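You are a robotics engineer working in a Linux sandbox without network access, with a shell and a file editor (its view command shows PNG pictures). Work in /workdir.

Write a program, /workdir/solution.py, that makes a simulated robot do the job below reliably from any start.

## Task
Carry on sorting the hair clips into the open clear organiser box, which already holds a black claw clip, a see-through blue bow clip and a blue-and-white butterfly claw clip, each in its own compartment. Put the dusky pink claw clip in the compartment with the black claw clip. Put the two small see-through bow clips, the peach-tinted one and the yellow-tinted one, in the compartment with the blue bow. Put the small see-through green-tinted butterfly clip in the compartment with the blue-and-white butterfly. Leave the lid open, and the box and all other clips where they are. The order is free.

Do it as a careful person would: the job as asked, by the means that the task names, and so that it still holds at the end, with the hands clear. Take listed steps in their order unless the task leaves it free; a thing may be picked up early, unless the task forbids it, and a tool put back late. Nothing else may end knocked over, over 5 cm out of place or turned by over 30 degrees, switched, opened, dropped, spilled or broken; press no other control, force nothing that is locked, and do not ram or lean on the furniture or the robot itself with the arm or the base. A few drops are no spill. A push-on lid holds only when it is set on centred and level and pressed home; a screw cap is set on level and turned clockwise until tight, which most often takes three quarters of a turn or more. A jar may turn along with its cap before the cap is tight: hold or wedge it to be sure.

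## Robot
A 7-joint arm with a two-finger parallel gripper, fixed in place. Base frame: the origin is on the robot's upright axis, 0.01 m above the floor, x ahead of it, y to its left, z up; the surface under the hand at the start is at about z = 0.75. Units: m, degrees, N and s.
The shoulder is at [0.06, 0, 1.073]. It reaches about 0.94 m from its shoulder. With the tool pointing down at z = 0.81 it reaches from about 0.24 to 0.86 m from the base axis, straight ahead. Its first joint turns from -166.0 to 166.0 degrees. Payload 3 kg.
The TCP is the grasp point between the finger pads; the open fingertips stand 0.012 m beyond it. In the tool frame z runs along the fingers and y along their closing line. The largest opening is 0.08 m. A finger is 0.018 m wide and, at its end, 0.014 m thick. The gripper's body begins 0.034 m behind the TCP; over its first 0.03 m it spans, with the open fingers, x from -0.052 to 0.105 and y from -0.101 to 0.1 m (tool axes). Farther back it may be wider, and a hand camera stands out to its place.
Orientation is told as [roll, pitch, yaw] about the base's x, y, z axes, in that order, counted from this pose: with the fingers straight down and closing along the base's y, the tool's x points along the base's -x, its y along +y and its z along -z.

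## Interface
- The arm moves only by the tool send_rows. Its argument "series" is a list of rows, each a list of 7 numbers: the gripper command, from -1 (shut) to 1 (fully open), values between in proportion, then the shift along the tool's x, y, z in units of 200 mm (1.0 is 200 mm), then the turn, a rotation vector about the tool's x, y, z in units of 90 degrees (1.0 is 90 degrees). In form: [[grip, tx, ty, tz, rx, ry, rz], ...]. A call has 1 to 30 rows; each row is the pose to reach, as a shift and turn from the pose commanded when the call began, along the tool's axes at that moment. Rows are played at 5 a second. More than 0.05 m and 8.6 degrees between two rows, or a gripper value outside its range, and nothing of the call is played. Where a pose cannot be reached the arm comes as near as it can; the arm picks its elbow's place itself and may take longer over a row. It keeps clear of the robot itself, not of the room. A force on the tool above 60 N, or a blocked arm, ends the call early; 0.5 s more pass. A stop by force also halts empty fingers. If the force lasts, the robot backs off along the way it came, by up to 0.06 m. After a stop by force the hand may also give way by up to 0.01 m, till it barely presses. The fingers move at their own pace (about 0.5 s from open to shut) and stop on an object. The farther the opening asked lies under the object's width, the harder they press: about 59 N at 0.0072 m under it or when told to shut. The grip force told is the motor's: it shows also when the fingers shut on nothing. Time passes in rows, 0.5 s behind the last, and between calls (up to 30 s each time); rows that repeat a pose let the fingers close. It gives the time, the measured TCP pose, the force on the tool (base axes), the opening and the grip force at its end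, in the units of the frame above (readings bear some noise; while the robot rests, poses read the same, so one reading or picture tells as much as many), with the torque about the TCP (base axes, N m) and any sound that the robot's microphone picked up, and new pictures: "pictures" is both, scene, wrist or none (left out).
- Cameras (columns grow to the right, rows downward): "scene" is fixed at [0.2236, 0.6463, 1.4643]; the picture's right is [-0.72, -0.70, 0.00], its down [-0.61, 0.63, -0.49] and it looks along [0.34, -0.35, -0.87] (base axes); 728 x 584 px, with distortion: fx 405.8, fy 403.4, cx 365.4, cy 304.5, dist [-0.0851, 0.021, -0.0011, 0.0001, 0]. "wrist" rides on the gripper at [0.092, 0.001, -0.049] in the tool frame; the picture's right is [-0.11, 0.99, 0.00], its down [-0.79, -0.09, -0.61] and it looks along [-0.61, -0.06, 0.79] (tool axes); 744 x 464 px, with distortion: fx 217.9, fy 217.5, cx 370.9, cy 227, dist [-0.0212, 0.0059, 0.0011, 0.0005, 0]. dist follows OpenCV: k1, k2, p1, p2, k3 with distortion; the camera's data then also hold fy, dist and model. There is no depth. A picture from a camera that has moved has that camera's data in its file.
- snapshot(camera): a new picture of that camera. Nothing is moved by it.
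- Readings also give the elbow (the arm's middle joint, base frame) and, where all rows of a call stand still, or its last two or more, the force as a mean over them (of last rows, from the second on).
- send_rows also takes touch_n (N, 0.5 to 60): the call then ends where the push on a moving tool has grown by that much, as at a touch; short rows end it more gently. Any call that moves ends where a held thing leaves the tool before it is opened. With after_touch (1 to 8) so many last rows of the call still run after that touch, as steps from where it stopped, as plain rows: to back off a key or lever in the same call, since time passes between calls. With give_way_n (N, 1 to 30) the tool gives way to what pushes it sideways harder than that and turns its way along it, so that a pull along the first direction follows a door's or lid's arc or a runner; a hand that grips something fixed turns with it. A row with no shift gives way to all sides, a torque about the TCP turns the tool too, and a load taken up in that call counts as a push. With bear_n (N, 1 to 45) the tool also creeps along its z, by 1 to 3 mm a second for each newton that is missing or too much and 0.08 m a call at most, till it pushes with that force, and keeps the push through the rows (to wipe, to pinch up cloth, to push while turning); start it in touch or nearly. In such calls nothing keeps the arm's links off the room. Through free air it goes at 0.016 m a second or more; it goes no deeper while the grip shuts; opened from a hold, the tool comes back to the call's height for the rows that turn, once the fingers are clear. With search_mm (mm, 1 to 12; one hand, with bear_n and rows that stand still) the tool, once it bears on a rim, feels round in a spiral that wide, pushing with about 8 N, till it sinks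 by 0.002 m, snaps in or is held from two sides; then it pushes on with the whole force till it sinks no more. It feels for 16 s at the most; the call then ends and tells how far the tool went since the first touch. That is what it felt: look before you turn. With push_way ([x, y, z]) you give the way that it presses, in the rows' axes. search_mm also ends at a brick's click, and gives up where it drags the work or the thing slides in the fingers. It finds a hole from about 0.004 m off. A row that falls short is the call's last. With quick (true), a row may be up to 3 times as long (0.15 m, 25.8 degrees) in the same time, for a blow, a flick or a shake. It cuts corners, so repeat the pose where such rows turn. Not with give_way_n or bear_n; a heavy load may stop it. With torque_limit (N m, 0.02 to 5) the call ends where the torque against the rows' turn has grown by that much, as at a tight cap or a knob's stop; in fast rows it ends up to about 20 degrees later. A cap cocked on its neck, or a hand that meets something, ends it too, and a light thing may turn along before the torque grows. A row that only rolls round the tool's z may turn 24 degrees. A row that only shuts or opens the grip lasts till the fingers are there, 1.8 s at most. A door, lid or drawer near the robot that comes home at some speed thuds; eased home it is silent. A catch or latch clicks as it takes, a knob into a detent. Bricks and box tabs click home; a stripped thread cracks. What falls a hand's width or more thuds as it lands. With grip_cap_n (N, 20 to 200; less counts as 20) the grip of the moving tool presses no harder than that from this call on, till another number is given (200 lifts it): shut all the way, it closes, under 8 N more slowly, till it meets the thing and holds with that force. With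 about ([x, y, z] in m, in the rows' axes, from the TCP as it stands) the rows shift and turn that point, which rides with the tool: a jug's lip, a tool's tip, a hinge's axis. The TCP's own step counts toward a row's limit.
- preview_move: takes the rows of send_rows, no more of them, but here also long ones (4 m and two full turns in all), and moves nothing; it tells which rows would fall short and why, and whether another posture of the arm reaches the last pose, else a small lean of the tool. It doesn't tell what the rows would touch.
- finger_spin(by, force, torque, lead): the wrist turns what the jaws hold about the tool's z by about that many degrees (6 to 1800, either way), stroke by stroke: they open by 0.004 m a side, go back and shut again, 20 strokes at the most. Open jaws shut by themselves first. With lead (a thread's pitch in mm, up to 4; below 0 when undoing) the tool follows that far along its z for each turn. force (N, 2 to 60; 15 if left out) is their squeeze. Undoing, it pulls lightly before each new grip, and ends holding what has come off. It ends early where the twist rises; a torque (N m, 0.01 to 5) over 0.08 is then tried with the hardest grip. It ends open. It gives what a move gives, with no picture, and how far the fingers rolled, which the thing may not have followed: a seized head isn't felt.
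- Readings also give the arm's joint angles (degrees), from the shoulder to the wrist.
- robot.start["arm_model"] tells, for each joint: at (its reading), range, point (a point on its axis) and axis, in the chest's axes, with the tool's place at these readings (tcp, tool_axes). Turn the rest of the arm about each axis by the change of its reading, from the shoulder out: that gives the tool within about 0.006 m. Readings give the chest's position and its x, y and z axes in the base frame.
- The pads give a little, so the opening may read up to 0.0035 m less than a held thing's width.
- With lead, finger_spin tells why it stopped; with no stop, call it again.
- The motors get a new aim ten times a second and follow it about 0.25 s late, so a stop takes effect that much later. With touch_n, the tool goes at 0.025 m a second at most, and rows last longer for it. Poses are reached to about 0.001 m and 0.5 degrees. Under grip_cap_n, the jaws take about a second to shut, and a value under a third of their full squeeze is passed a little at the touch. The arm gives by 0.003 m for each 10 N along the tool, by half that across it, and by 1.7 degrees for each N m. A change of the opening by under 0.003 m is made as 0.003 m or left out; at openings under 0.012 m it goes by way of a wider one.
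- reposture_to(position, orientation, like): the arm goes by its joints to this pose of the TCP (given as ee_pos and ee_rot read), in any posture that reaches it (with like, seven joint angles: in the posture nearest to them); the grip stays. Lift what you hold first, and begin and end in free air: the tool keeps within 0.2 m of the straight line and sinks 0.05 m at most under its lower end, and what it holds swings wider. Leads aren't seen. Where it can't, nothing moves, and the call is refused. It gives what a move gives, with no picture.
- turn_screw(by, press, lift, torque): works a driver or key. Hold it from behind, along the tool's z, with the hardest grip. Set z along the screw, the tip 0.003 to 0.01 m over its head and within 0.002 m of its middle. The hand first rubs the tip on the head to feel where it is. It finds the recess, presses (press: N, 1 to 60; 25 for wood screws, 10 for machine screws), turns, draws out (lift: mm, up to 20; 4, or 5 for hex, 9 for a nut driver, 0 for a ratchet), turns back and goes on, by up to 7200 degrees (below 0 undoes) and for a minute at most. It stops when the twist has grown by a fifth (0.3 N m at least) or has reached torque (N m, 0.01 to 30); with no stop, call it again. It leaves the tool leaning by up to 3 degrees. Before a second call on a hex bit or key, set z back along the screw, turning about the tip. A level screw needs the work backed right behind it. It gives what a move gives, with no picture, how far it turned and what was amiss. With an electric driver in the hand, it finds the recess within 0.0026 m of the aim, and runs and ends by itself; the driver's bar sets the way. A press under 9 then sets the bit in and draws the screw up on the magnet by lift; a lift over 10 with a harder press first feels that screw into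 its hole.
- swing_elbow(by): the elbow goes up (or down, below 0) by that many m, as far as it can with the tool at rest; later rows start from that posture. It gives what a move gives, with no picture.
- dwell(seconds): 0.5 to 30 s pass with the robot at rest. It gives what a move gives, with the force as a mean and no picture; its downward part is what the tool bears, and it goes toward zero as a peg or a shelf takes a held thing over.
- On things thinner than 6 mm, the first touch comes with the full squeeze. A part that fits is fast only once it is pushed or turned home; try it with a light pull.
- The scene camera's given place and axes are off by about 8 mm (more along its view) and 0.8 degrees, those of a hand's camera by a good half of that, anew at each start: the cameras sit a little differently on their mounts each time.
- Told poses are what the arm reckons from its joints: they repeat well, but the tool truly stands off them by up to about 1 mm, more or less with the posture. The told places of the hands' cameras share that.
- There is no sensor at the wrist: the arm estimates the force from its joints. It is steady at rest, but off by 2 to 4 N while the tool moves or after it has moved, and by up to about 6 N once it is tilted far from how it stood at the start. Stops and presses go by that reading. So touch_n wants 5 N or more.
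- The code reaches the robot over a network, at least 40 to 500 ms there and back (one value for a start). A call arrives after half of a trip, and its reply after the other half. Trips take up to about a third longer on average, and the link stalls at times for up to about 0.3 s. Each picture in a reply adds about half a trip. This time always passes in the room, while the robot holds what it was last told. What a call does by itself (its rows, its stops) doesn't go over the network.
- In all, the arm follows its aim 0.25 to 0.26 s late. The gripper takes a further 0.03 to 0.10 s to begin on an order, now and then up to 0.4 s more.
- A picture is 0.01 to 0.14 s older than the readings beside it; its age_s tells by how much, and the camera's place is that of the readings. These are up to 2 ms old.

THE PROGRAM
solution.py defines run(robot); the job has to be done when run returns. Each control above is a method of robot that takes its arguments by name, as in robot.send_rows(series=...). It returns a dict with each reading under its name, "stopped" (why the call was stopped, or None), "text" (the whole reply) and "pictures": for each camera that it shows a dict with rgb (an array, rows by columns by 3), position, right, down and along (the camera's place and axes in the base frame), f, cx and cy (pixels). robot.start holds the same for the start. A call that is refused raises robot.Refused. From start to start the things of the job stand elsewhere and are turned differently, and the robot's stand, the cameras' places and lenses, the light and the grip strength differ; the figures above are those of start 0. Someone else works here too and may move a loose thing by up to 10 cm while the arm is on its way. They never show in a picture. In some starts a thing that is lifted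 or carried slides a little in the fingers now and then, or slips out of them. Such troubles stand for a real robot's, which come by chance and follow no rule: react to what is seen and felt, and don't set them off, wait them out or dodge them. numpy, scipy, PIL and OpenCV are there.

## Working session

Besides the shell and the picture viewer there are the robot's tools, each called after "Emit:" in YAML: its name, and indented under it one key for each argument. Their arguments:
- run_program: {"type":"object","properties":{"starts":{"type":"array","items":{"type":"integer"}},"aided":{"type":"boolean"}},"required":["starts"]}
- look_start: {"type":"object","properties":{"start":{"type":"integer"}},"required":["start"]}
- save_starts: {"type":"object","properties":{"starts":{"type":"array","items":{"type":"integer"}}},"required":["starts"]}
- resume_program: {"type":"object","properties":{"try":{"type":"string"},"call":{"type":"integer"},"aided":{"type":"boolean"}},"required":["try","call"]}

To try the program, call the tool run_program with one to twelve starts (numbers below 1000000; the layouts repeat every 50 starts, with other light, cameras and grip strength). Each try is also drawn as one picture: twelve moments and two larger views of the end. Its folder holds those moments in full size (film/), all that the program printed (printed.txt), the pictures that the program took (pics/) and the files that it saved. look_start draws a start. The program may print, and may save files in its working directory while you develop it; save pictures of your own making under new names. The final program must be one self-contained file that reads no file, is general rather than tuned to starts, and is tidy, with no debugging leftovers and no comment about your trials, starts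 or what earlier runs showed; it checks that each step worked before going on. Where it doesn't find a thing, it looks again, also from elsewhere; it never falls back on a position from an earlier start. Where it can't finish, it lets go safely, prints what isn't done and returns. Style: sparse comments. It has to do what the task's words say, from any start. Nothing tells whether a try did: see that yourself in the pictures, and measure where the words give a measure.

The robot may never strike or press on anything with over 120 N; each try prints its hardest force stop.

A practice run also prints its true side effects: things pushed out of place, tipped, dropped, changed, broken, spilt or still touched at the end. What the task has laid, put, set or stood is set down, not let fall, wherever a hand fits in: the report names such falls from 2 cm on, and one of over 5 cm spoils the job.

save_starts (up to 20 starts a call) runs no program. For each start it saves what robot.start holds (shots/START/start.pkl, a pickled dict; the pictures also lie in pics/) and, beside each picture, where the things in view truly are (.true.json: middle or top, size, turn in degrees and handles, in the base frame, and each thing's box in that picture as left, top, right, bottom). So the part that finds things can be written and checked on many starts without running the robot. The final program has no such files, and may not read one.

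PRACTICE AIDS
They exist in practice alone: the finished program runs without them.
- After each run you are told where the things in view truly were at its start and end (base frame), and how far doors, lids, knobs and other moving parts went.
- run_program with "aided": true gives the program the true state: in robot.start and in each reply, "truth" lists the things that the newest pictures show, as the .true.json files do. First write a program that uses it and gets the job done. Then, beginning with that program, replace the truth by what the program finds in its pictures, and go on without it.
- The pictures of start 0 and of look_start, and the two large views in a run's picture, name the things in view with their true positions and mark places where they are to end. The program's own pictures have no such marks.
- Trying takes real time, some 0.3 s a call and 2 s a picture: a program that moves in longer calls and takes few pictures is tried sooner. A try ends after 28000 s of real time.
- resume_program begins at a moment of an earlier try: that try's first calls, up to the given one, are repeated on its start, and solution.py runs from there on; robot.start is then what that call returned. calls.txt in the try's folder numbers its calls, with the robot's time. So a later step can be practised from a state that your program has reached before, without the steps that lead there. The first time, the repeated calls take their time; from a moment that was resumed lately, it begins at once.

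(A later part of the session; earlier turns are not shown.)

```bash
cd /workdir; mkdir -p dev; cat > dev/summ.py <<'E'
import json,pickle,sys,numpy as np
for s in range(30):
    d=pickle.load(open(f'shots/{s}/start.pkl','rb'))
    T={}
    for c in('scene','wrist'):
        for t in json.load(open(f'shots/{s}/pics/000_{c}.true.json'))['things']: T[t['name']]=t
    p=d['pictures']
    print(s,d['ee_pos'],d['ee_rot'],'scene',p['scene']['position'],p['scene']['f'],p['scene']['rgb'].shape,'wr',np.round(p['wrist']['position']-d['ee_pos'],3),p['wrist']['along'],p['wrist']['f'],p['wrist']['rgb'].shape)
    for n,t in T.items():
        if 'jaw' in n: continue
        print('    ',n[:28].ljust(28),t.get('centre',t.get('top')),t.get('size'),t.get('yaw'),t.get('tilt'),t.get('foot_top_z'))
E
python3 dev/summ.py
```

```text
0 [0.3549, 0.4332, 1.0952] [0.0, 0.0, 0.0] scene [0.2236 0.6463 1.4643] 405.8 (584, 728, 3) wr [-0.093 -0.     0.048] [ 0.6052 -0.064  -0.7935] 217.9 (464, 744, 3)
     pink claw hair clip          [0.647, 0.412, 0.756] [0.037, 0.016, 0.032] -25.0 104 [0.744, 0.768]
     organiser box first compartm [0.749, 0.305, 0.753] [0.036, 0.09] -88.0 None None
     peach bow hair clip          [0.755, 0.561, 0.757] [0.03, 0.026, 0.01] -103.0 0 [0.752, 0.762]
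     organiser box third compartm [0.752, 0.23, 0.753] [0.036, 0.09] -88.0 None None
     green butterfly hair clip    [0.531, 0.542, 0.757] [0.032, 0.022, 0.01] -171.0 0 [0.752, 0.762]
     organiser box fifth compartm [0.755, 0.155, 0.753] [0.036, 0.09] -88.0 None None
     yellow bow hair clip         [0.715, 0.615, 0.757] [0.033, 0.025, 0.01] 143.0 0 [0.752, 0.762]
     clear shell hair clip        [0.601, 0.497, 0.757] [0.04, 0.031, 0.01] -66.0 0 [0.752, 0.762]
1 [0.4187, 0.2453, 1.0725] [0.0, 0.0, 0.0] scene [0.0564 0.4933 1.3198] 371.0 (584, 728, 3) wr [-0.092  0.002  0.046] [ 0.5931  0.0675 -0.8023] 221.9 (464, 744, 3)
     pink claw hair clip          [0.665, 0.307, 0.767] [0.037, 0.016, 0.032] -18.0 104 [0.755, 0.779]
     organiser box first compartm [0.78, 0.216, 0.764] [0.036, 0.09] -101.0 None None
     peach bow hair clip          [0.475, 0.373, 0.768] [0.03, 0.026, 0.01] -5.0 0 [0.763, 0.773]
     organiser box third compartm [0.767, 0.142, 0.764] [0.036, 0.09] -101.0 None None
     green butterfly hair clip    [0.624, 0.462, 0.768] [0.032, 0.022, 0.01] -116.0 0 [0.763, 0.773]
     organiser box fifth compartm [0.753, 0.068, 0.764] [0.036, 0.09] -101.0 None None
     yellow bow hair clip         [0.505, 0.237, 0.768] [0.033, 0.025, 0.01] -149.0 0 [0.763, 0.773]
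     pink bear hair clip          [0.552, 0.11, 0.769] [0.028, 0.018, 0.012] -92.0 0 [0.763, 0.775]
     silver bow hair clip         [0.471, 0.054, 0.768] [0.05, 0.03, 0.011] -20.0 0 [0.763, 0.774]
     cream spotted bow hair clip  [0.524, 0.08, 0.77] [0.075, 0.028, 0.011] -5.0 29 [0.759, 0.782]
     blue star hair clip          [0.588, 0.114, 0.768] [0.037, 0.021, 0.01] -102.0 23 [0.76, 0.777]
     long pale pink hair clip     [0.572, 0.089, 0.767] [0.07, 0.012, 0.009] -2.0 0 [0.763, 0.772]
     black flat hair clip         [0.605, 0.129, 0.769] [0.064, 0.021, 0.002] -43.0 40 [0.76, 0.777]
     lilac flower hair clip       [0.601, 0.086, 0.774] [0.03, 0.027, 0.011] 9.0 6 [0.767, 0.782]
2 [0.5415, -0.0683, 1.0769] [0.0, 0.0, 0.1] scene [ 0.0563 -0.6432  1.3146] 413.0 (584, 728, 3) wr [-0.088 -0.002  0.048] [ 0.5099  0.0399 -0.8593] 243.6 (464, 744, 3)
     pink claw hair clip          [0.688, 0.415, 0.762] [0.037, 0.016, 0.032] -27.0 104 [0.75, 0.774]
     organiser box first compartm [0.795, 0.317, 0.759] [0.036, 0.09] -88.0 None None
     peach bow hair clip          [0.613, 0.437, 0.763] [0.03, 0.026, 0.01] -14.0 0 [0.758, 0.768]
     organiser box third compartm [0.798, 0.242, 0.759] [0.036, 0.09] -88.0 None None
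     green butterfly hair clip    [0.613, 0.554, 0.763] [0.032, 0.022, 0.01] -171.0 0 [0.758, 0.768]
     organiser box fifth compartm [0.8, 0.167, 0.759] [0.036, 0.09] -88.0 None None
     yellow bow hair clip         [0.541, 0.505, 0.763] [0.033, 0.025, 0.01] 131.0 0 [0.758, 0.768]
     white plush rabbit           [0.608, 0.028, 0.773] None None None None
     pink plush hair clip         [0.704, 0.042, 0.786] [0.056, 0.018, 0.006] 1.0 175 [0.781, 0.791]
     pink plush                   [0.707, 0.052, 0.769] None None None None
     cotton bud tub lid           [0.679, -0.333, 0.841] [0.085, 0.085, 0.012] 176.0 0 [0.835, 0.847]
     blue flat hair clip          [0.638, 0.111, 0.757] [0.064, 0.021, 0.002] -173.0 0 [0.756, 0.759]
     pink flat hair clip          [0.642, 0.122, 0.762] [0.064, 0.021, 0.002] 164.0 10 [0.756, 0.769]
3 [0.3999, 0.0236, 1.1155] [-0.1, -0.1, 0.1] scene [0.0567 0.4978 1.4699] 371.5 (584, 728, 3) wr [-0.094 -0.003  0.047] [ 0.5951  0.0495 -0.8022] 224.9 (464, 744, 3)
     pink claw hair clip          [0.678, 0.3, 0.761] [0.037, 0.016, 0.032] -27.0 104 [0.749, 0.773]
     organiser box first compartm [0.748, 0.238, 0.757] [0.036, 0.09] -92.0 None None
     peach bow hair clip          [0.616, 0.243, 0.761] [0.03, 0.026, 0.01] -9.0 0 [0.756, 0.766]
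     organiser box third compartm [0.746, 0.163, 0.757] [0.036, 0.09] -92.0 None None
     green butterfly hair clip    [0.459, 0.206, 0.761] [0.032, 0.022, 0.01] 113.0 0 [0.756, 0.766]
     organiser box fifth compartm [0.743, 0.088, 0.757] [0.036, 0.09] -92.0 None None
     yellow bow hair clip         [0.493, 0.276, 0.761] [0.033, 0.025, 0.01] 133.0 0 [0.756, 0.766]
     silver bow hair clip         [0.517, 0.001, 0.761] [0.05, 0.03, 0.011] -19.0 0 [0.756, 0.767]
     cream spotted bow hair clip  [0.526, 0.066, 0.763] [0.075, 0.028, 0.011] 2.0 33 [0.751, 0.775]
     pink bear hair clip          [0.551, 0.099, 0.762] [0.028, 0.018, 0.012] -87.0 0 [0.756, 0.768]
     long pale pink hair clip     [0.572, 0.08, 0.761] [0.07, 0.012, 0.009] 3.0 0 [0.756, 0.765]
     lilac flower hair clip       [0.601, 0.08, 0.767] [0.03, 0.027, 0.011] 14.0 6 [0.76, 0.775]
     white plush rabbit           [0.581, -0.094, 0.771] None None None None
     blue star hair clip          [0.588, 0.106, 0.761] [0.037, 0.021, 0.01] -98.0 21 [0.753, 0.77]
     pink flat hair clip          [0.605, 0.011, 0.761] [0.064, 0.021, 0.002] 140.0 10 [0.754, 0.768]
4 [0.3103, 0.3734, 1.1072] [0.0, 0.0, 0.0] scene [0.4014 0.6434 1.3074] 308.5 (584, 728, 3) wr [-0.089 -0.003  0.046] [ 0.5607 -0.0376 -0.8271] 298.6 (464, 744, 3)
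     pink claw hair clip          [0.731, 0.358, 0.758] [0.037, 0.016, 0.032] -31.0 104 [0.746, 0.77]
     organiser box first compartm [0.76, 0.234, 0.755] [0.036, 0.09] -80.0 None None
     peach bow hair clip          [0.647, 0.336, 0.759] [0.03, 0.026, 0.01] 176.0 0 [0.754, 0.764]
     organiser box third compartm [0.773, 0.16, 0.755] [0.036, 0.09] -80.0 None None
     green butterfly hair clip    [0.738, 0.488, 0.759] [0.032, 0.022, 0.01] 5.0 0 [0.754, 0.764]
     organiser box fifth compartm [0.786, 0.086, 0.755] [0.036, 0.09] -80.0 None None
     yellow bow hair clip         [0.621, 0.411, 0.759] [0.033, 0.025, 0.01] -119.0 0 [0.754, 0.764]
5 [0.0065, -0.5383, 1.1271] [0.0, 0.0, -0.1] scene [0.4015 0.4911 1.4805] 431.7 (584, 728, 3) wr [-0.087 -0.     0.048] [ 0.5532 -0.0504 -0.8315] 239.7 (464, 744, 3)
     pink claw hair clip          [0.38, -0.635, 0.771] [0.037, 0.016, 0.032] -99.0 104 [0.759, 0.783]
     organiser box first compartm [0.307, -0.71, 0.768] [0.036, 0.09] -171.0 None None
     peach bow hair clip          [0.425, -0.47, 0.771] [0.03, 0.026, 0.01] -164.0 0 [0.766, 0.776]
     organiser box third compartm [0.233, -0.723, 0.768] [0.036, 0.09] -171.0 None None
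     organiser box fifth compartm [0.159, -0.735, 0.768] [0.036, 0.09] -171.0 None None
     yellow bow hair clip         [0.215, -0.493, 0.771] [0.033, 0.025, 0.01] -86.0 0 [0.766, 0.776]
     white plush rabbit           [-0.013, -0.583, 0.781] None None None None
     pink plush hair clip         [0.009, -0.677, 0.794] [0.056, 0.018, 0.006] -83.0 175 [0.789, 0.799]
     silver bow hair clip         [0.074, -0.498, 0.772] [0.05, 0.03, 0.011] -172.0 0 [0.766, 0.777]
     pink plush                   [0.02, -0.679, 0.778] None None None None
     cream spotted bow hair clip  [0.145, -0.521, 0.773] [0.075, 0.028, 0.011] -87.0 30 [0.762, 0.785]
     pink flat hair clip          [0.099, -0.638, 0.771] [0.064, 0.021, 0.002] 57.0 10 [0.764, 0.778]
     blue flat hair clip          [0.09, -0.632, 0.766] [0.064, 0.021, 0.002] 79.0 0 [0.765, 0.767]
6 [0.4962, -0.1362, 1.0886] [0.0, 0.0, 0.1] scene [0.0545 0.4933 1.4797] 326.7 (584, 728, 3) wr [-0.085 -0.005  0.045] [ 0.5845 -0.0016 -0.8114] 286.7 (464, 744, 3)
     pink claw hair clip          [0.684, 0.231, 0.769] [0.037, 0.016, 0.032] -23.0 104 [0.757, 0.781]
     organiser box first compartm [0.744, 0.142, 0.766] [0.036, 0.09] -91.0 None None
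     peach bow hair clip          [0.506, 0.144, 0.77] [0.03, 0.026, 0.01] 81.0 0 [0.765, 0.775]
     organiser box third compartm [0.742, 0.067, 0.766] [0.036, 0.09] -91.0 None None
     green butterfly hair clip    [0.72, 0.356, 0.77] [0.032, 0.022, 0.01] -57.0 0 [0.765, 0.775]
     organiser box fifth compartm [0.74, -0.008, 0.766] [0.036, 0.09] -91.0 None None
     yellow bow hair clip         [0.592, 0.134, 0.77] [0.033, 0.025, 0.01] -130.0 0 [0.765, 0.775]
     white plush rabbit           [0.562, -0.162, 0.78] None None None None
     silver bow hair clip         [0.545, -0.058, 0.77] [0.05, 0.03, 0.011] -58.0 0 [0.765, 0.776]
     pink plush hair clip         [0.658, -0.151, 0.793] [0.056, 0.018, 0.006] 0.0 175 [0.788, 0.798]
     pink flat hair clip          [0.593, -0.067, 0.769] [0.064, 0.021, 0.002] -151.0 10 [0.763, 0.776]
     blue flat hair clip          [0.598, -0.076, 0.764] [0.064, 0.021, 0.002] -129.0 0 [0.763, 0.766]
     cream spotted bow hair clip  [0.52, 0.002, 0.772] [0.075, 0.028, 0.011] -4.0 29 [0.76, 0.784]
7 [0.3336, 0.4492, 1.0588] [0.0, 0.1, 0.0] scene [ 0.226  -0.4932  1.4859] 425.4 (584, 728, 3) wr [-0.09  -0.005  0.049] [ 0.4884 -0.0313 -0.872 ] 283.9 (464, 744, 3)
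     pink claw hair clip          [0.622, 0.243, 0.774] [0.037, 0.016, 0.032] -24.0 104 [0.762, 0.786]
     organiser box first compartm [0.703, 0.153, 0.771] [0.036, 0.09] -65.0 None None
     peach bow hair clip          [0.53, 0.243, 0.774] [0.03, 0.026, 0.01] 23.0 0 [0.769, 0.779]
     organiser box third compartm [0.735, 0.085, 0.771] [0.036, 0.09] -65.0 None None
     green butterfly hair clip    [0.713, 0.458, 0.774] [0.032, 0.022, 0.01] 156.0 0 [0.769, 0.779]
     organiser box fifth compartm [0.766, 0.017, 0.771] [0.036, 0.09] -65.0 None None
     yellow bow hair clip         [0.662, 0.365, 0.774] [0.033, 0.025, 0.01] -15.0 0 [0.769, 0.779]
     clear shell hair clip        [0.556, 0.308, 0.775] [0.04, 0.031, 0.01] -37.0 0 [0.769, 0.78]
     tumbler                      [0.419, 0.741, 0.815] [0.086, 0.084, 0.095] -72.0 0 [0.768, 0.863]
     lid                          [0.506, 0.811, 0.978] [0.032, 0.032, 0.013] -123.0 0 [0.971, 0.984]
     water bottle                 [0.506, 0.811, 0.874] [0.064, 0.064, 0.213] -123.0 0 [0.768, 0.981]
8 [0.3894, -0.2485, 1.0674] [0.0, 0.0, 0.0] scene [ 0.3991 -0.6405  1.3129] 364.0 (584, 728, 3) wr [-0.087 -0.001  0.05 ] [ 0.6242 -0.0687 -0.7782] 217.8 (464, 744, 3)
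     pink claw hair clip          [0.683, 0.168, 0.76] [0.037, 0.016, 0.032] -22.0 104 [0.748, 0.772]
     organiser box first compartm [0.764, 0.059, 0.757] [0.036, 0.09] -88.0 None None
     peach bow hair clip          [0.487, 0.12, 0.76] [0.03, 0.026, 0.01] 167.0 0 [0.755, 0.765]
     organiser box third compartm [0.766, -0.016, 0.757] [0.036, 0.09] -88.0 None None
     green butterfly hair clip    [0.674, 0.295, 0.76] [0.032, 0.022, 0.01] -20.0 0 [0.755, 0.765]
     organiser box fifth compartm [0.768, -0.091, 0.757] [0.036, 0.09] -88.0 None None
     yellow bow hair clip         [0.75, 0.187, 0.76] [0.033, 0.025, 0.01] 58.0 0 [0.755, 0.765]
     white plush rabbit           [0.574, -0.224, 0.77] None None None None
     silver bow hair clip         [0.512, -0.075, 0.761] [0.05, 0.03, 0.011] -5.0 0 [0.755, 0.766]
     cream spotted bow hair clip  [0.527, -0.056, 0.763] [0.075, 0.028, 0.011] -10.0 35 [0.75, 0.775]
     blue flat hair clip          [0.607, -0.135, 0.755] [0.064, 0.021, 0.002] -177.0 0 [0.754, 0.756]
     pink flat hair clip          [0.61, -0.124, 0.76] [0.064, 0.021, 0.002] 161.0 10 [0.753, 0.767]
     pink plush hair clip         [0.67, -0.212, 0.783] [0.056, 0.018, 0.006] 0.0 175 [0.779, 0.788]
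9 [0.4149, 0.2913, 1.1118] [0.0, 0.0, -0.1] scene [ 0.226  -0.4935  1.4751] 350.4 (584, 728, 3) wr [-0.094 -0.004  0.049] [ 0.5884 -0.0082 -0.8085] 264.5 (464, 744, 3)
     pink claw hair clip          [0.72, 0.354, 0.764] [0.037, 0.016, 0.032] -18.0 104 [0.752, 0.776]
     organiser box first compartm [0.799, 0.236, 0.76] [0.036, 0.09] -80.0 None None
     peach bow hair clip          [0.763, 0.403, 0.764] [0.03, 0.026, 0.01] 31.0 0 [0.759, 0.769]
     green butterfly hair clip    [0.657, 0.339, 0.764] [0.032, 0.022, 0.01] -126.0 0 [0.759, 0.769]
     organiser box fifth compartm [0.826, 0.088, 0.76] [0.036, 0.09] -80.0 None None
     yellow bow hair clip         [0.574, 0.171, 0.764] [0.033, 0.025, 0.01] 58.0 0 [0.759, 0.769]
     pink bear hair clip          [0.607, 0.141, 0.765] [0.028, 0.018, 0.012] -87.0 0 [0.759, 0.771]
     cream spotted bow hair clip  [0.582, 0.108, 0.766] [0.075, 0.028, 0.011] 1.0 30 [0.755, 0.778]
     clear shell hair clip        [0.635, 0.398, 0.764] [0.04, 0.031, 0.01] -45.0 0 [0.759, 0.769]
     blue star hair clip          [0.64, 0.149, 0.764] [0.037, 0.021, 0.01] -97.0 0 [0.759, 0.768]
     long pale pink hair clip     [0.628, 0.122, 0.764] [0.07, 0.012, 0.009] 3.0 0 [0.759, 0.768]
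     black flat hair clip         [0.665, 0.173, 0.759] [0.064, 0.021, 0.002] -54.0 0 [0.757, 0.76]
10 [0.4539, -0.1217, 1.1177] [0.0, 0.0, 0.0] scene [0.226  0.4944 1.3148] 403.1 (584, 728, 3) wr [-0.093  0.003  0.05 ] [ 0.4926  0.029  -0.8698] 249.9 (464, 744, 3)
     pink claw hair clip          [0.659, 0.388, 0.764] [0.037, 0.016, 0.032] -21.0 104 [0.752, 0.776]
     organiser box first compartm [0.734, 0.274, 0.761] [0.036, 0.09] -82.0 None None
     peach bow hair clip          [0.556, 0.377, 0.765] [0.03, 0.026, 0.01] 114.0 0 [0.76, 0.77]
     organiser box third compartm [0.745, 0.2, 0.761] [0.036, 0.09] -82.0 None None
     green butterfly hair clip    [0.576, 0.557, 0.765] [0.032, 0.022, 0.01] 37.0 0 [0.76, 0.77]
     organiser box fifth compartm [0.756, 0.126, 0.761] [0.036, 0.09] -82.0 None None
     yellow bow hair clip         [0.487, 0.436, 0.765] [0.033, 0.025, 0.01] -61.0 0 [0.76, 0.77]
     white plush rabbit           [0.572, -0.007, 0.775] None None None None
     pink plush hair clip         [0.668, 0.006, 0.788] [0.056, 0.018, 0.006] 1.0 175 [0.783, 0.793]
     silver bow hair clip         [0.474, 0.113, 0.765] [0.05, 0.03, 0.011] -40.0 0 [0.76, 0.771]
     cotton bud tub lid           [0.658, -0.383, 0.843] [0.085, 0.085, 0.012] -149.0 0 [0.837, 0.849]
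     blue flat hair clip          [0.587, 0.077, 0.759] [0.064, 0.021, 0.002] -157.0 0 [0.758, 0.761]
     pink plush                   [0.671, 0.016, 0.771] None None None None
11 [0.205, 0.4699, 1.0419] [0.0, 0.0, 0.0] scene [ 0.4024 -0.4914  1.3198] 367.7 (584, 728, 3) wr [-0.088  0.001  0.05 ] [ 0.5479  0.0031 -0.8365] 251.8 (464, 744, 3)
     pink claw hair clip          [0.631, 0.452, 0.768] [0.037, 0.016, 0.032] -12.0 104 [0.756, 0.78]
     organiser box first compartm [0.761, 0.321, 0.765] [0.036, 0.09] -98.0 None None
     peach bow hair clip          [0.575, 0.354, 0.769] [0.03, 0.026, 0.01] -94.0 0 [0.764, 0.773]
     organiser box third compartm [0.75, 0.246, 0.765] [0.036, 0.09] -98.0 None None
     green butterfly hair clip    [0.629, 0.34, 0.769] [0.032, 0.022, 0.01] 147.0 0 [0.764, 0.773]
< truncated lines 150-229 >
...0 104 [0.762, 0.786]
     organiser box first compartm [0.662, 0.516, 0.77] [0.036, 0.09] -38.0 None None
     peach bow hair clip          [0.556, 0.323, 0.774] [0.03, 0.026, 0.01] 154.0 0 [0.769, 0.779]
     organiser box third compartm [0.721, 0.47, 0.77] [0.036, 0.09] -38.0 None None
     green butterfly hair clip    [0.457, 0.744, 0.774] [0.032, 0.022, 0.01] 124.0 0 [0.769, 0.779]
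     organiser box fifth compartm [0.78, 0.424, 0.77] [0.036, 0.09] -38.0 None None
     yellow bow hair clip         [0.338, 0.559, 0.774] [0.033, 0.025, 0.01] 64.0 0 [0.769, 0.779]
     cream spotted bow hair clip  [0.612, 0.294, 0.776] [0.075, 0.028, 0.011] 43.0 30 [0.765, 0.788]
     pink bear hair clip          [0.609, 0.335, 0.775] [0.028, 0.018, 0.012] -45.0 0 [0.769, 0.781]
     silver bow hair clip         [0.666, 0.266, 0.774] [0.05, 0.03, 0.011] -48.0 0 [0.769, 0.78]
     long pale pink hair clip     [0.638, 0.335, 0.774] [0.07, 0.012, 0.009] 45.0 0 [0.769, 0.778]
     blue star hair clip          [0.631, 0.362, 0.774] [0.037, 0.021, 0.01] -55.0 22 [0.766, 0.783]
     lilac flower hair clip       [0.66, 0.355, 0.78] [0.03, 0.027, 0.011] 56.0 6 [0.773, 0.788]
19 [0.2788, 0.4604, 1.0397] [0.0, -0.1, 0.0] scene [0.3997 0.495  1.3214] 334.8 (584, 728, 3) wr [-0.092  0.003  0.044] [ 0.5876  0.049  -0.8077] 196.2 (464, 744, 3)
     pink claw hair clip          [0.62, 0.37, 0.774] [0.037, 0.016, 0.032] -29.0 104 [0.761, 0.786]
     organiser box first compartm [0.737, 0.261, 0.77] [0.036, 0.09] -100.0 None None
     peach bow hair clip          [0.52, 0.35, 0.774] [0.03, 0.026, 0.01] 179.0 0 [0.769, 0.779]
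     organiser box third compartm [0.724, 0.187, 0.77] [0.036, 0.09] -100.0 None None
     green butterfly hair clip    [0.645, 0.537, 0.774] [0.032, 0.022, 0.01] -68.0 0 [0.769, 0.779]
     organiser box fifth compartm [0.71, 0.113, 0.77] [0.036, 0.09] -100.0 None None
     yellow bow hair clip         [0.543, 0.259, 0.774] [0.033, 0.025, 0.01] 157.0 0 [0.769, 0.779]
     clear shell hair clip        [0.612, 0.457, 0.774] [0.04, 0.031, 0.01] -136.0 0 [0.769, 0.779]
20 [0.2677, -0.3587, 1.1207] [0.0, 0.0, 0.0] scene [0.0529 0.4915 1.4828] 408.4 (584, 728, 3) wr [-0.089  0.001  0.045] [ 0.5491 -0.0279 -0.8353] 277.4 (464, 744, 3)
     pink claw hair clip          [0.756, -0.214, 0.771] [0.037, 0.016, 0.032] -70.0 104 [0.759, 0.783]
     organiser box first compartm [0.762, -0.329, 0.768] [0.036, 0.09] -137.0 None None
     peach bow hair clip          [0.787, -0.021, 0.771] [0.03, 0.026, 0.01] 0.0 0 [0.766, 0.776]
     organiser box third compartm [0.707, -0.38, 0.768] [0.036, 0.09] -137.0 None None
     green butterfly hair clip    [0.711, -0.155, 0.771] [0.032, 0.022, 0.01] 97.0 0 [0.766, 0.776]
     organiser box fifth compartm [0.652, -0.431, 0.768] [0.036, 0.09] -137.0 None None
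     yellow bow hair clip         [0.695, -0.257, 0.771] [0.033, 0.025, 0.01] 117.0 0 [0.766, 0.776]
     white plush rabbit           [0.425, -0.428, 0.782] None None None None
     pink flat hair clip          [0.49, -0.376, 0.771] [0.064, 0.021, 0.002] 146.0 10 [0.764, 0.778]
     blue flat hair clip          [0.484, -0.385, 0.766] [0.064, 0.021, 0.002] 169.0 0 [0.765, 0.767]
     silver bow hair clip         [0.492, -0.291, 0.772] [0.05, 0.03, 0.011] -105.0 0 [0.766, 0.777]
     pink plush hair clip         [0.501, -0.488, 0.795] [0.056, 0.018, 0.006] -45.0 175 [0.79, 0.8]
     cream spotted bow hair clip  [0.515, -0.277, 0.776] [0.075, 0.028, 0.011] -51.0 3 [0.768, 0.783]
21 [0.3083, -0.4068, 1.0427] [0.0, 0.0, 0.0] scene [0.0479 0.6424 1.4743] 330.4 (584, 728, 3) wr [-0.091  0.005  0.048] [ 0.611   0.057  -0.7896] 239.3 (464, 744, 3)
     pink claw hair clip          [0.71, -0.293, 0.764] [0.037, 0.016, 0.032] -68.0 104 [0.752, 0.776]
     organiser box first compartm [0.705, -0.424, 0.761] [0.036, 0.09] -129.0 None None
     peach bow hair clip          [0.676, -0.248, 0.764] [0.03, 0.026, 0.01] -125.0 0 [0.759, 0.769]
     organiser box third compartm [0.658, -0.482, 0.761] [0.036, 0.09] -129.0 None None
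     green butterfly hair clip    [0.402, -0.328, 0.764] [0.032, 0.022, 0.01] 108.0 0 [0.759, 0.769]
     organiser box fifth compartm [0.611, -0.54, 0.761] [0.036, 0.09] -129.0 None None
     yellow bow hair clip         [0.646, -0.309, 0.764] [0.033, 0.025, 0.01] -74.0 0 [0.759, 0.769]
     white plush rabbit           [0.363, -0.49, 0.775] None None None None
     silver bow hair clip         [0.42, -0.387, 0.765] [0.05, 0.03, 0.011] -85.0 0 [0.759, 0.77]
     cream spotted bow hair clip  [0.457, -0.348, 0.767] [0.075, 0.028, 0.011] -51.0 33 [0.755, 0.779]
     pink plush hair clip         [0.435, -0.554, 0.788] [0.056, 0.018, 0.006] -49.0 175 [0.783, 0.793]
     blue flat hair clip          [0.48, -0.439, 0.759] [0.064, 0.021, 0.002] 130.0 0 [0.758, 0.76]
     pink flat hair clip          [0.491, -0.435, 0.764] [0.064, 0.021, 0.002] 108.0 10 [0.757, 0.771]
22 [0.4235, -0.1857, 1.0395] [0.0, 0.0, -0.1] scene [ 0.058  -0.6445  1.3146] 362.2 (584, 728, 3) wr [-0.086 -0.001  0.044] [ 0.5355  0.0593 -0.8424] 269.9 (464, 744, 3)
     pink claw hair clip          [0.76, -0.196, 0.761] [0.037, 0.016, 0.032] -71.0 104 [0.749, 0.773]
     organiser box first compartm [0.781, -0.337, 0.758] [0.036, 0.09] -139.0 None None
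     peach bow hair clip          [0.698, -0.148, 0.762] [0.03, 0.026, 0.01] -143.0 0 [0.757, 0.767]
     organiser box third compartm [0.724, -0.386, 0.758] [0.036, 0.09] -139.0 None None
     green butterfly hair clip    [0.949, -0.101, 0.762] [0.032, 0.022, 0.01] -49.0 0 [0.757, 0.767]
     organiser box fifth compartm [0.667, -0.435, 0.758] [0.036, 0.09] -139.0 None None
     yellow bow hair clip         [0.603, -0.149, 0.762] [0.033, 0.025, 0.01] 32.0 0 [0.757, 0.767]
     cream spotted bow hair clip  [0.502, -0.278, 0.764] [0.075, 0.028, 0.011] -42.0 32 [0.752, 0.776]
     silver bow hair clip         [0.456, -0.314, 0.762] [0.05, 0.03, 0.011] -45.0 0 [0.757, 0.768]
     pink bear hair clip          [0.543, -0.272, 0.763] [0.028, 0.018, 0.012] -131.0 0 [0.757, 0.769]
     long pale pink hair clip     [0.545, -0.301, 0.761] [0.07, 0.012, 0.009] -41.0 0 [0.757, 0.766]
     blue star hair clip          [0.574, -0.292, 0.762] [0.037, 0.021, 0.01] -142.0 17 [0.754, 0.77]
     lilac flower hair clip       [0.566, -0.321, 0.768] [0.03, 0.027, 0.011] -30.0 6 [0.761, 0.776]
     black flat hair clip         [0.594, -0.293, 0.765] [0.064, 0.021, 0.002] -82.0 18 [0.755, 0.775]
23 [0.4005, 0.0469, 1.098] [0.0, 0.0, 0.0] scene [0.0553 0.6461 1.4811] 386.8 (584, 728, 3) wr [-0.088 -0.004  0.047] [ 0.5515  0.0177 -0.8339] 237.5 (464, 744, 3)
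     pink claw hair clip          [0.712, 0.224, 0.772] [0.037, 0.016, 0.032] -15.0 104 [0.76, 0.784]
     organiser box first compartm [0.804, 0.131, 0.769] [0.036, 0.09] -94.0 None None
     peach bow hair clip          [0.617, 0.392, 0.772] [0.03, 0.026, 0.01] 54.0 0 [0.767, 0.777]
     organiser box third compartm [0.8, 0.056, 0.769] [0.036, 0.09] -94.0 None None
     green butterfly hair clip    [0.716, 0.397, 0.772] [0.032, 0.022, 0.01] -37.0 0 [0.767, 0.777]
     organiser box fifth compartm [0.795, -0.019, 0.769] [0.036, 0.09] -94.0 None None
     yellow bow hair clip         [0.57, 0.322, 0.772] [0.033, 0.025, 0.01] 72.0 0 [0.767, 0.777]
     silver bow hair clip         [0.563, -0.034, 0.773] [0.05, 0.03, 0.011] -32.0 0 [0.767, 0.778]
     cream spotted bow hair clip  [0.583, -0.012, 0.775] [0.075, 0.028, 0.011] -10.0 34 [0.763, 0.787]
     pink bear hair clip          [0.612, 0.013, 0.774] [0.028, 0.018, 0.012] -90.0 0 [0.767, 0.78]
     long pale pink hair clip     [0.632, -0.007, 0.772] [0.07, 0.012, 0.009] 0.0 0 [0.767, 0.777]
     blue star hair clip          [0.647, 0.018, 0.773] [0.037, 0.021, 0.01] -100.0 21 [0.765, 0.781]
     lilac flower hair clip       [0.661, -0.008, 0.779] [0.03, 0.027, 0.011] 11.0 6 [0.772, 0.786]
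     black flat hair clip         [0.664, 0.035, 0.773] [0.064, 0.021, 0.002] -41.0 37 [0.765, 0.781]
24 [0.3048, 0.3778, 1.1341] [0.1, -0.1, 0.0] scene [0.3992 0.6462 1.4768] 345.4 (584, 728, 3) wr [-0.088 -0.003  0.044] [ 0.5744  0.0323 -0.8179] 237.2 (464, 744, 3)
     pink claw hair clip          [0.674, 0.353, 0.769] [0.037, 0.016, 0.032] -20.0 104 [0.757, 0.781]
     organiser box first compartm [0.743, 0.238, 0.766] [0.036, 0.09] -92.0 None None
     peach bow hair clip          [0.507, 0.212, 0.77] [0.03, 0.026, 0.01] 10.0 0 [0.765, 0.775]
     organiser box third compartm [0.74, 0.163, 0.766] [0.036, 0.09] -92.0 None None
     green butterfly hair clip    [0.691, 0.559, 0.77] [0.032, 0.022, 0.01] 16.0 0 [0.765, 0.775]
     organiser box fifth compartm [0.738, 0.088, 0.766] [0.036, 0.09] -92.0 None None
     yellow bow hair clip         [0.736, 0.575, 0.77] [0.033, 0.025, 0.01] -96.0 0 [0.765, 0.775]
25 [0.4077, 0.3086, 1.127] [-0.1, 0.0, 0.2] scene [0.0567 0.6452 1.4779] 349.5 (584, 728, 3) wr [-0.092 -0.006  0.045] [ 0.587   0.054  -0.8077] 263.4 (464, 744, 3)
     pink claw hair clip          [0.655, 0.46, 0.767] [0.037, 0.016, 0.032] -16.0 104 [0.755, 0.779]
     organiser box first compartm [0.738, 0.374, 0.764] [0.036, 0.09] -88.0 None None
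     peach bow hair clip          [0.511, 0.529, 0.768] [0.03, 0.026, 0.01] -5.0 0 [0.763, 0.773]
     organiser box third compartm [0.741, 0.299, 0.764] [0.036, 0.09] -88.0 None None
     green butterfly hair clip    [0.557, 0.43, 0.768] [0.032, 0.022, 0.01] 107.0 0 [0.763, 0.773]
     organiser box fifth compartm [0.744, 0.224, 0.764] [0.036, 0.09] -88.0 None None
     yellow bow hair clip         [0.699, 0.632, 0.768] [0.033, 0.025, 0.01] 31.0 0 [0.763, 0.773]
     cream spotted bow hair clip  [0.536, 0.224, 0.77] [0.075, 0.028, 0.011] 4.0 33 [0.758, 0.782]
     pink bear hair clip          [0.56, 0.258, 0.769] [0.028, 0.018, 0.012] -85.0 0 [0.763, 0.775]
     silver bow hair clip         [0.53, 0.183, 0.768] [0.05, 0.03, 0.011] -1.0 0 [0.763, 0.774]
     long pale pink hair clip     [0.582, 0.239, 0.767] [0.07, 0.012, 0.009] 5.0 0 [0.763, 0.772]
     blue star hair clip          [0.599, 0.266, 0.768] [0.037, 0.021, 0.01] -95.0 40 [0.757, 0.778]
     lilac flower hair clip       [0.611, 0.241, 0.774] [0.03, 0.027, 0.011] 16.0 6 [0.767, 0.781]
     black flat hair clip         [0.617, 0.294, 0.762] [0.064, 0.021, 0.002] -57.0 0 [0.761, 0.764]
26 [0.4079, 0.2555, 1.0999] [0.0, -0.1, 0.1] scene [ 0.0554 -0.4945  1.4824] 399.3 (584, 728, 3) wr [-0.093  0.002  0.045] [ 0.558  -0.058  -0.8278] 228.3 (464, 744, 3)
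     pink claw hair clip          [0.652, 0.079, 0.772] [0.037, 0.016, 0.032] -17.0 104 [0.76, 0.784]
     organiser box first compartm [0.702, -0.009, 0.769] [0.036, 0.09] -78.0 None None
     peach bow hair clip          [0.583, 0.258, 0.773] [0.03, 0.026, 0.01] 155.0 0 [0.768, 0.778]
     organiser box third compartm [0.718, -0.083, 0.769] [0.036, 0.09] -78.0 None None
     green butterfly hair clip    [0.683, 0.182, 0.773] [0.032, 0.022, 0.01] -151.0 0 [0.768, 0.778]
     organiser box fifth compartm [0.733, -0.156, 0.769] [0.036, 0.09] -78.0 None None
     yellow bow hair clip         [0.696, 0.346, 0.773] [0.033, 0.025, 0.01] -29.0 0 [0.768, 0.778]
     clear shell hair clip        [0.601, 0.117, 0.773] [0.04, 0.031, 0.01] -124.0 0 [0.768, 0.778]
     tumbler                      [0.501, 0.572, 0.811] [0.078, 0.076, 0.089] -91.0 0 [0.766, 0.856]
27 [0.2825, -0.4434, 1.0983] [0.0, 0.0, 0.0] scene [ 0.3986 -0.6465  1.4675] 421.9 (584, 728, 3) wr [-0.091  0.003  0.048] [ 0.5773  0.0246 -0.8161] 251.1 (464, 744, 3)
     pink claw hair clip          [0.469, -0.595, 0.76] [0.037, 0.016, 0.032] -102.0 104 [0.748, 0.772]
     organiser box first compartm [0.376, -0.679, 0.757] [0.036, 0.09] -171.0 None None
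     peach bow hair clip          [0.461, -0.455, 0.761] [0.03, 0.026, 0.01] -19.0 0 [0.756, 0.765]
     organiser box third compartm [0.302, -0.691, 0.757] [0.036, 0.09] -171.0 None None
     green butterfly hair clip    [0.566, -0.607, 0.761] [0.032, 0.022, 0.01] -50.0 0 [0.756, 0.765]
     organiser box fifth compartm [0.227, -0.703, 0.757] [0.036, 0.09] -171.0 None None
     yellow bow hair clip         [0.506, -0.398, 0.761] [0.033, 0.025, 0.01] -81.0 0 [0.756, 0.765]
     pink bear hair clip          [0.24, -0.512, 0.762] [0.028, 0.018, 0.012] -174.0 0 [0.756, 0.768]
     cream spotted bow hair clip  [0.206, -0.489, 0.763] [0.075, 0.028, 0.011] -86.0 30 [0.751, 0.775]
     long pale pink hair clip     [0.222, -0.534, 0.76] [0.07, 0.012, 0.009] -84.0 0 [0.756, 0.765]
     blue star hair clip          [0.249, -0.551, 0.761] [0.037, 0.021, 0.01] 176.0 40 [0.75, 0.771]
     lilac flower hair clip       [0.224, -0.563, 0.767] [0.03, 0.027, 0.011] -73.0 6 [0.76, 0.774]
     silver bow hair clip         [0.167, -0.432, 0.761] [0.05, 0.03, 0.011] -78.0 0 [0.756, 0.767]
28 [0.3717, 0.1124, 1.0599] [0.0, 0.1, -0.1] scene [0.4034 0.6424 1.3068] 407.0 (584, 728, 3) wr [-0.085  0.004  0.045] [ 0.4965  0.0607 -0.8659] 226.8 (464, 744, 3)
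     pink claw hair clip          [0.676, 0.119, 0.756] [0.037, 0.016, 0.032] -28.0 104 [0.744, 0.768]
     organiser box first compartm [0.77, 0.0, 0.753] [0.036, 0.09] -104.0 None None
     peach bow hair clip          [0.537, 0.265, 0.756] [0.03, 0.026, 0.01] -133.0 0 [0.751, 0.761]
     organiser box third compartm [0.752, -0.073, 0.753] [0.036, 0.09] -104.0 None None
     green butterfly hair clip    [0.768, 0.272, 0.756] [0.032, 0.022, 0.01] 107.0 0 [0.751, 0.761]
     organiser box fifth compartm [0.733, -0.145, 0.753] [0.036, 0.09] -104.0 None None
     yellow bow hair clip         [0.463, 0.084, 0.756] [0.033, 0.025, 0.01] 89.0 0 [0.751, 0.761]
     pink bear hair clip          [0.55, -0.077, 0.758] [0.028, 0.018, 0.012] -93.0 0 [0.751, 0.764]
     cream spotted bow hair clip  [0.522, -0.107, 0.759] [0.075, 0.028, 0.011] -5.0 30 [0.747, 0.77]
     blue star hair clip          [0.587, -0.073, 0.757] [0.037, 0.021, 0.01] -103.0 24 [0.748, 0.766]
     black flat hair clip         [0.603, -0.058, 0.758] [0.064, 0.021, 0.002] -43.0 43 [0.749, 0.766]
     long pale pink hair clip     [0.569, -0.098, 0.756] [0.07, 0.012, 0.009] -3.0 0 [0.751, 0.761]
29 [0.1827, 0.326, 1.029] [0.1, 0.0, 0.0] scene [0.3995 0.6424 1.4695] 449.7 (584, 728, 3) wr [-0.086 -0.004  0.044] [ 0.5746 -0.0598 -0.8162] 209.8 (464, 744, 3)
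     pink claw hair clip          [0.705, 0.238, 0.76] [0.037, 0.016, 0.032] -32.0 104 [0.748, 0.772]
     organiser box first compartm [0.795, 0.174, 0.756] [0.036, 0.09] -88.0 None None
     peach bow hair clip          [0.781, 0.23, 0.76] [0.03, 0.026, 0.01] -88.0 0 [0.755, 0.765]
     organiser box third compartm [0.797, 0.099, 0.756] [0.036, 0.09] -88.0 None None
     green butterfly hair clip    [0.605, 0.233, 0.76] [0.032, 0.022, 0.01] 129.0 0 [0.755, 0.765]
     organiser box fifth compartm [0.799, 0.024, 0.756] [0.036, 0.09] -88.0 None None
     yellow bow hair clip         [0.542, 0.355, 0.76] [0.033, 0.025, 0.01] 17.0 0 [0.755, 0.765]
```

```bash
cd /workdir; python3 -c "
import cv2,numpy as np
ims=[cv2.imread(f'shots/{s}/pics/000_scene.png') for s in range(6)]
ims=[cv2.resize(i,(728,584)) for i in ims]
cv2.imwrite('dev/m.png',np.vstack([np.hstack(ims[:3]),np.hstack(ims[3:])]))
"
```

```text
(no output)
```

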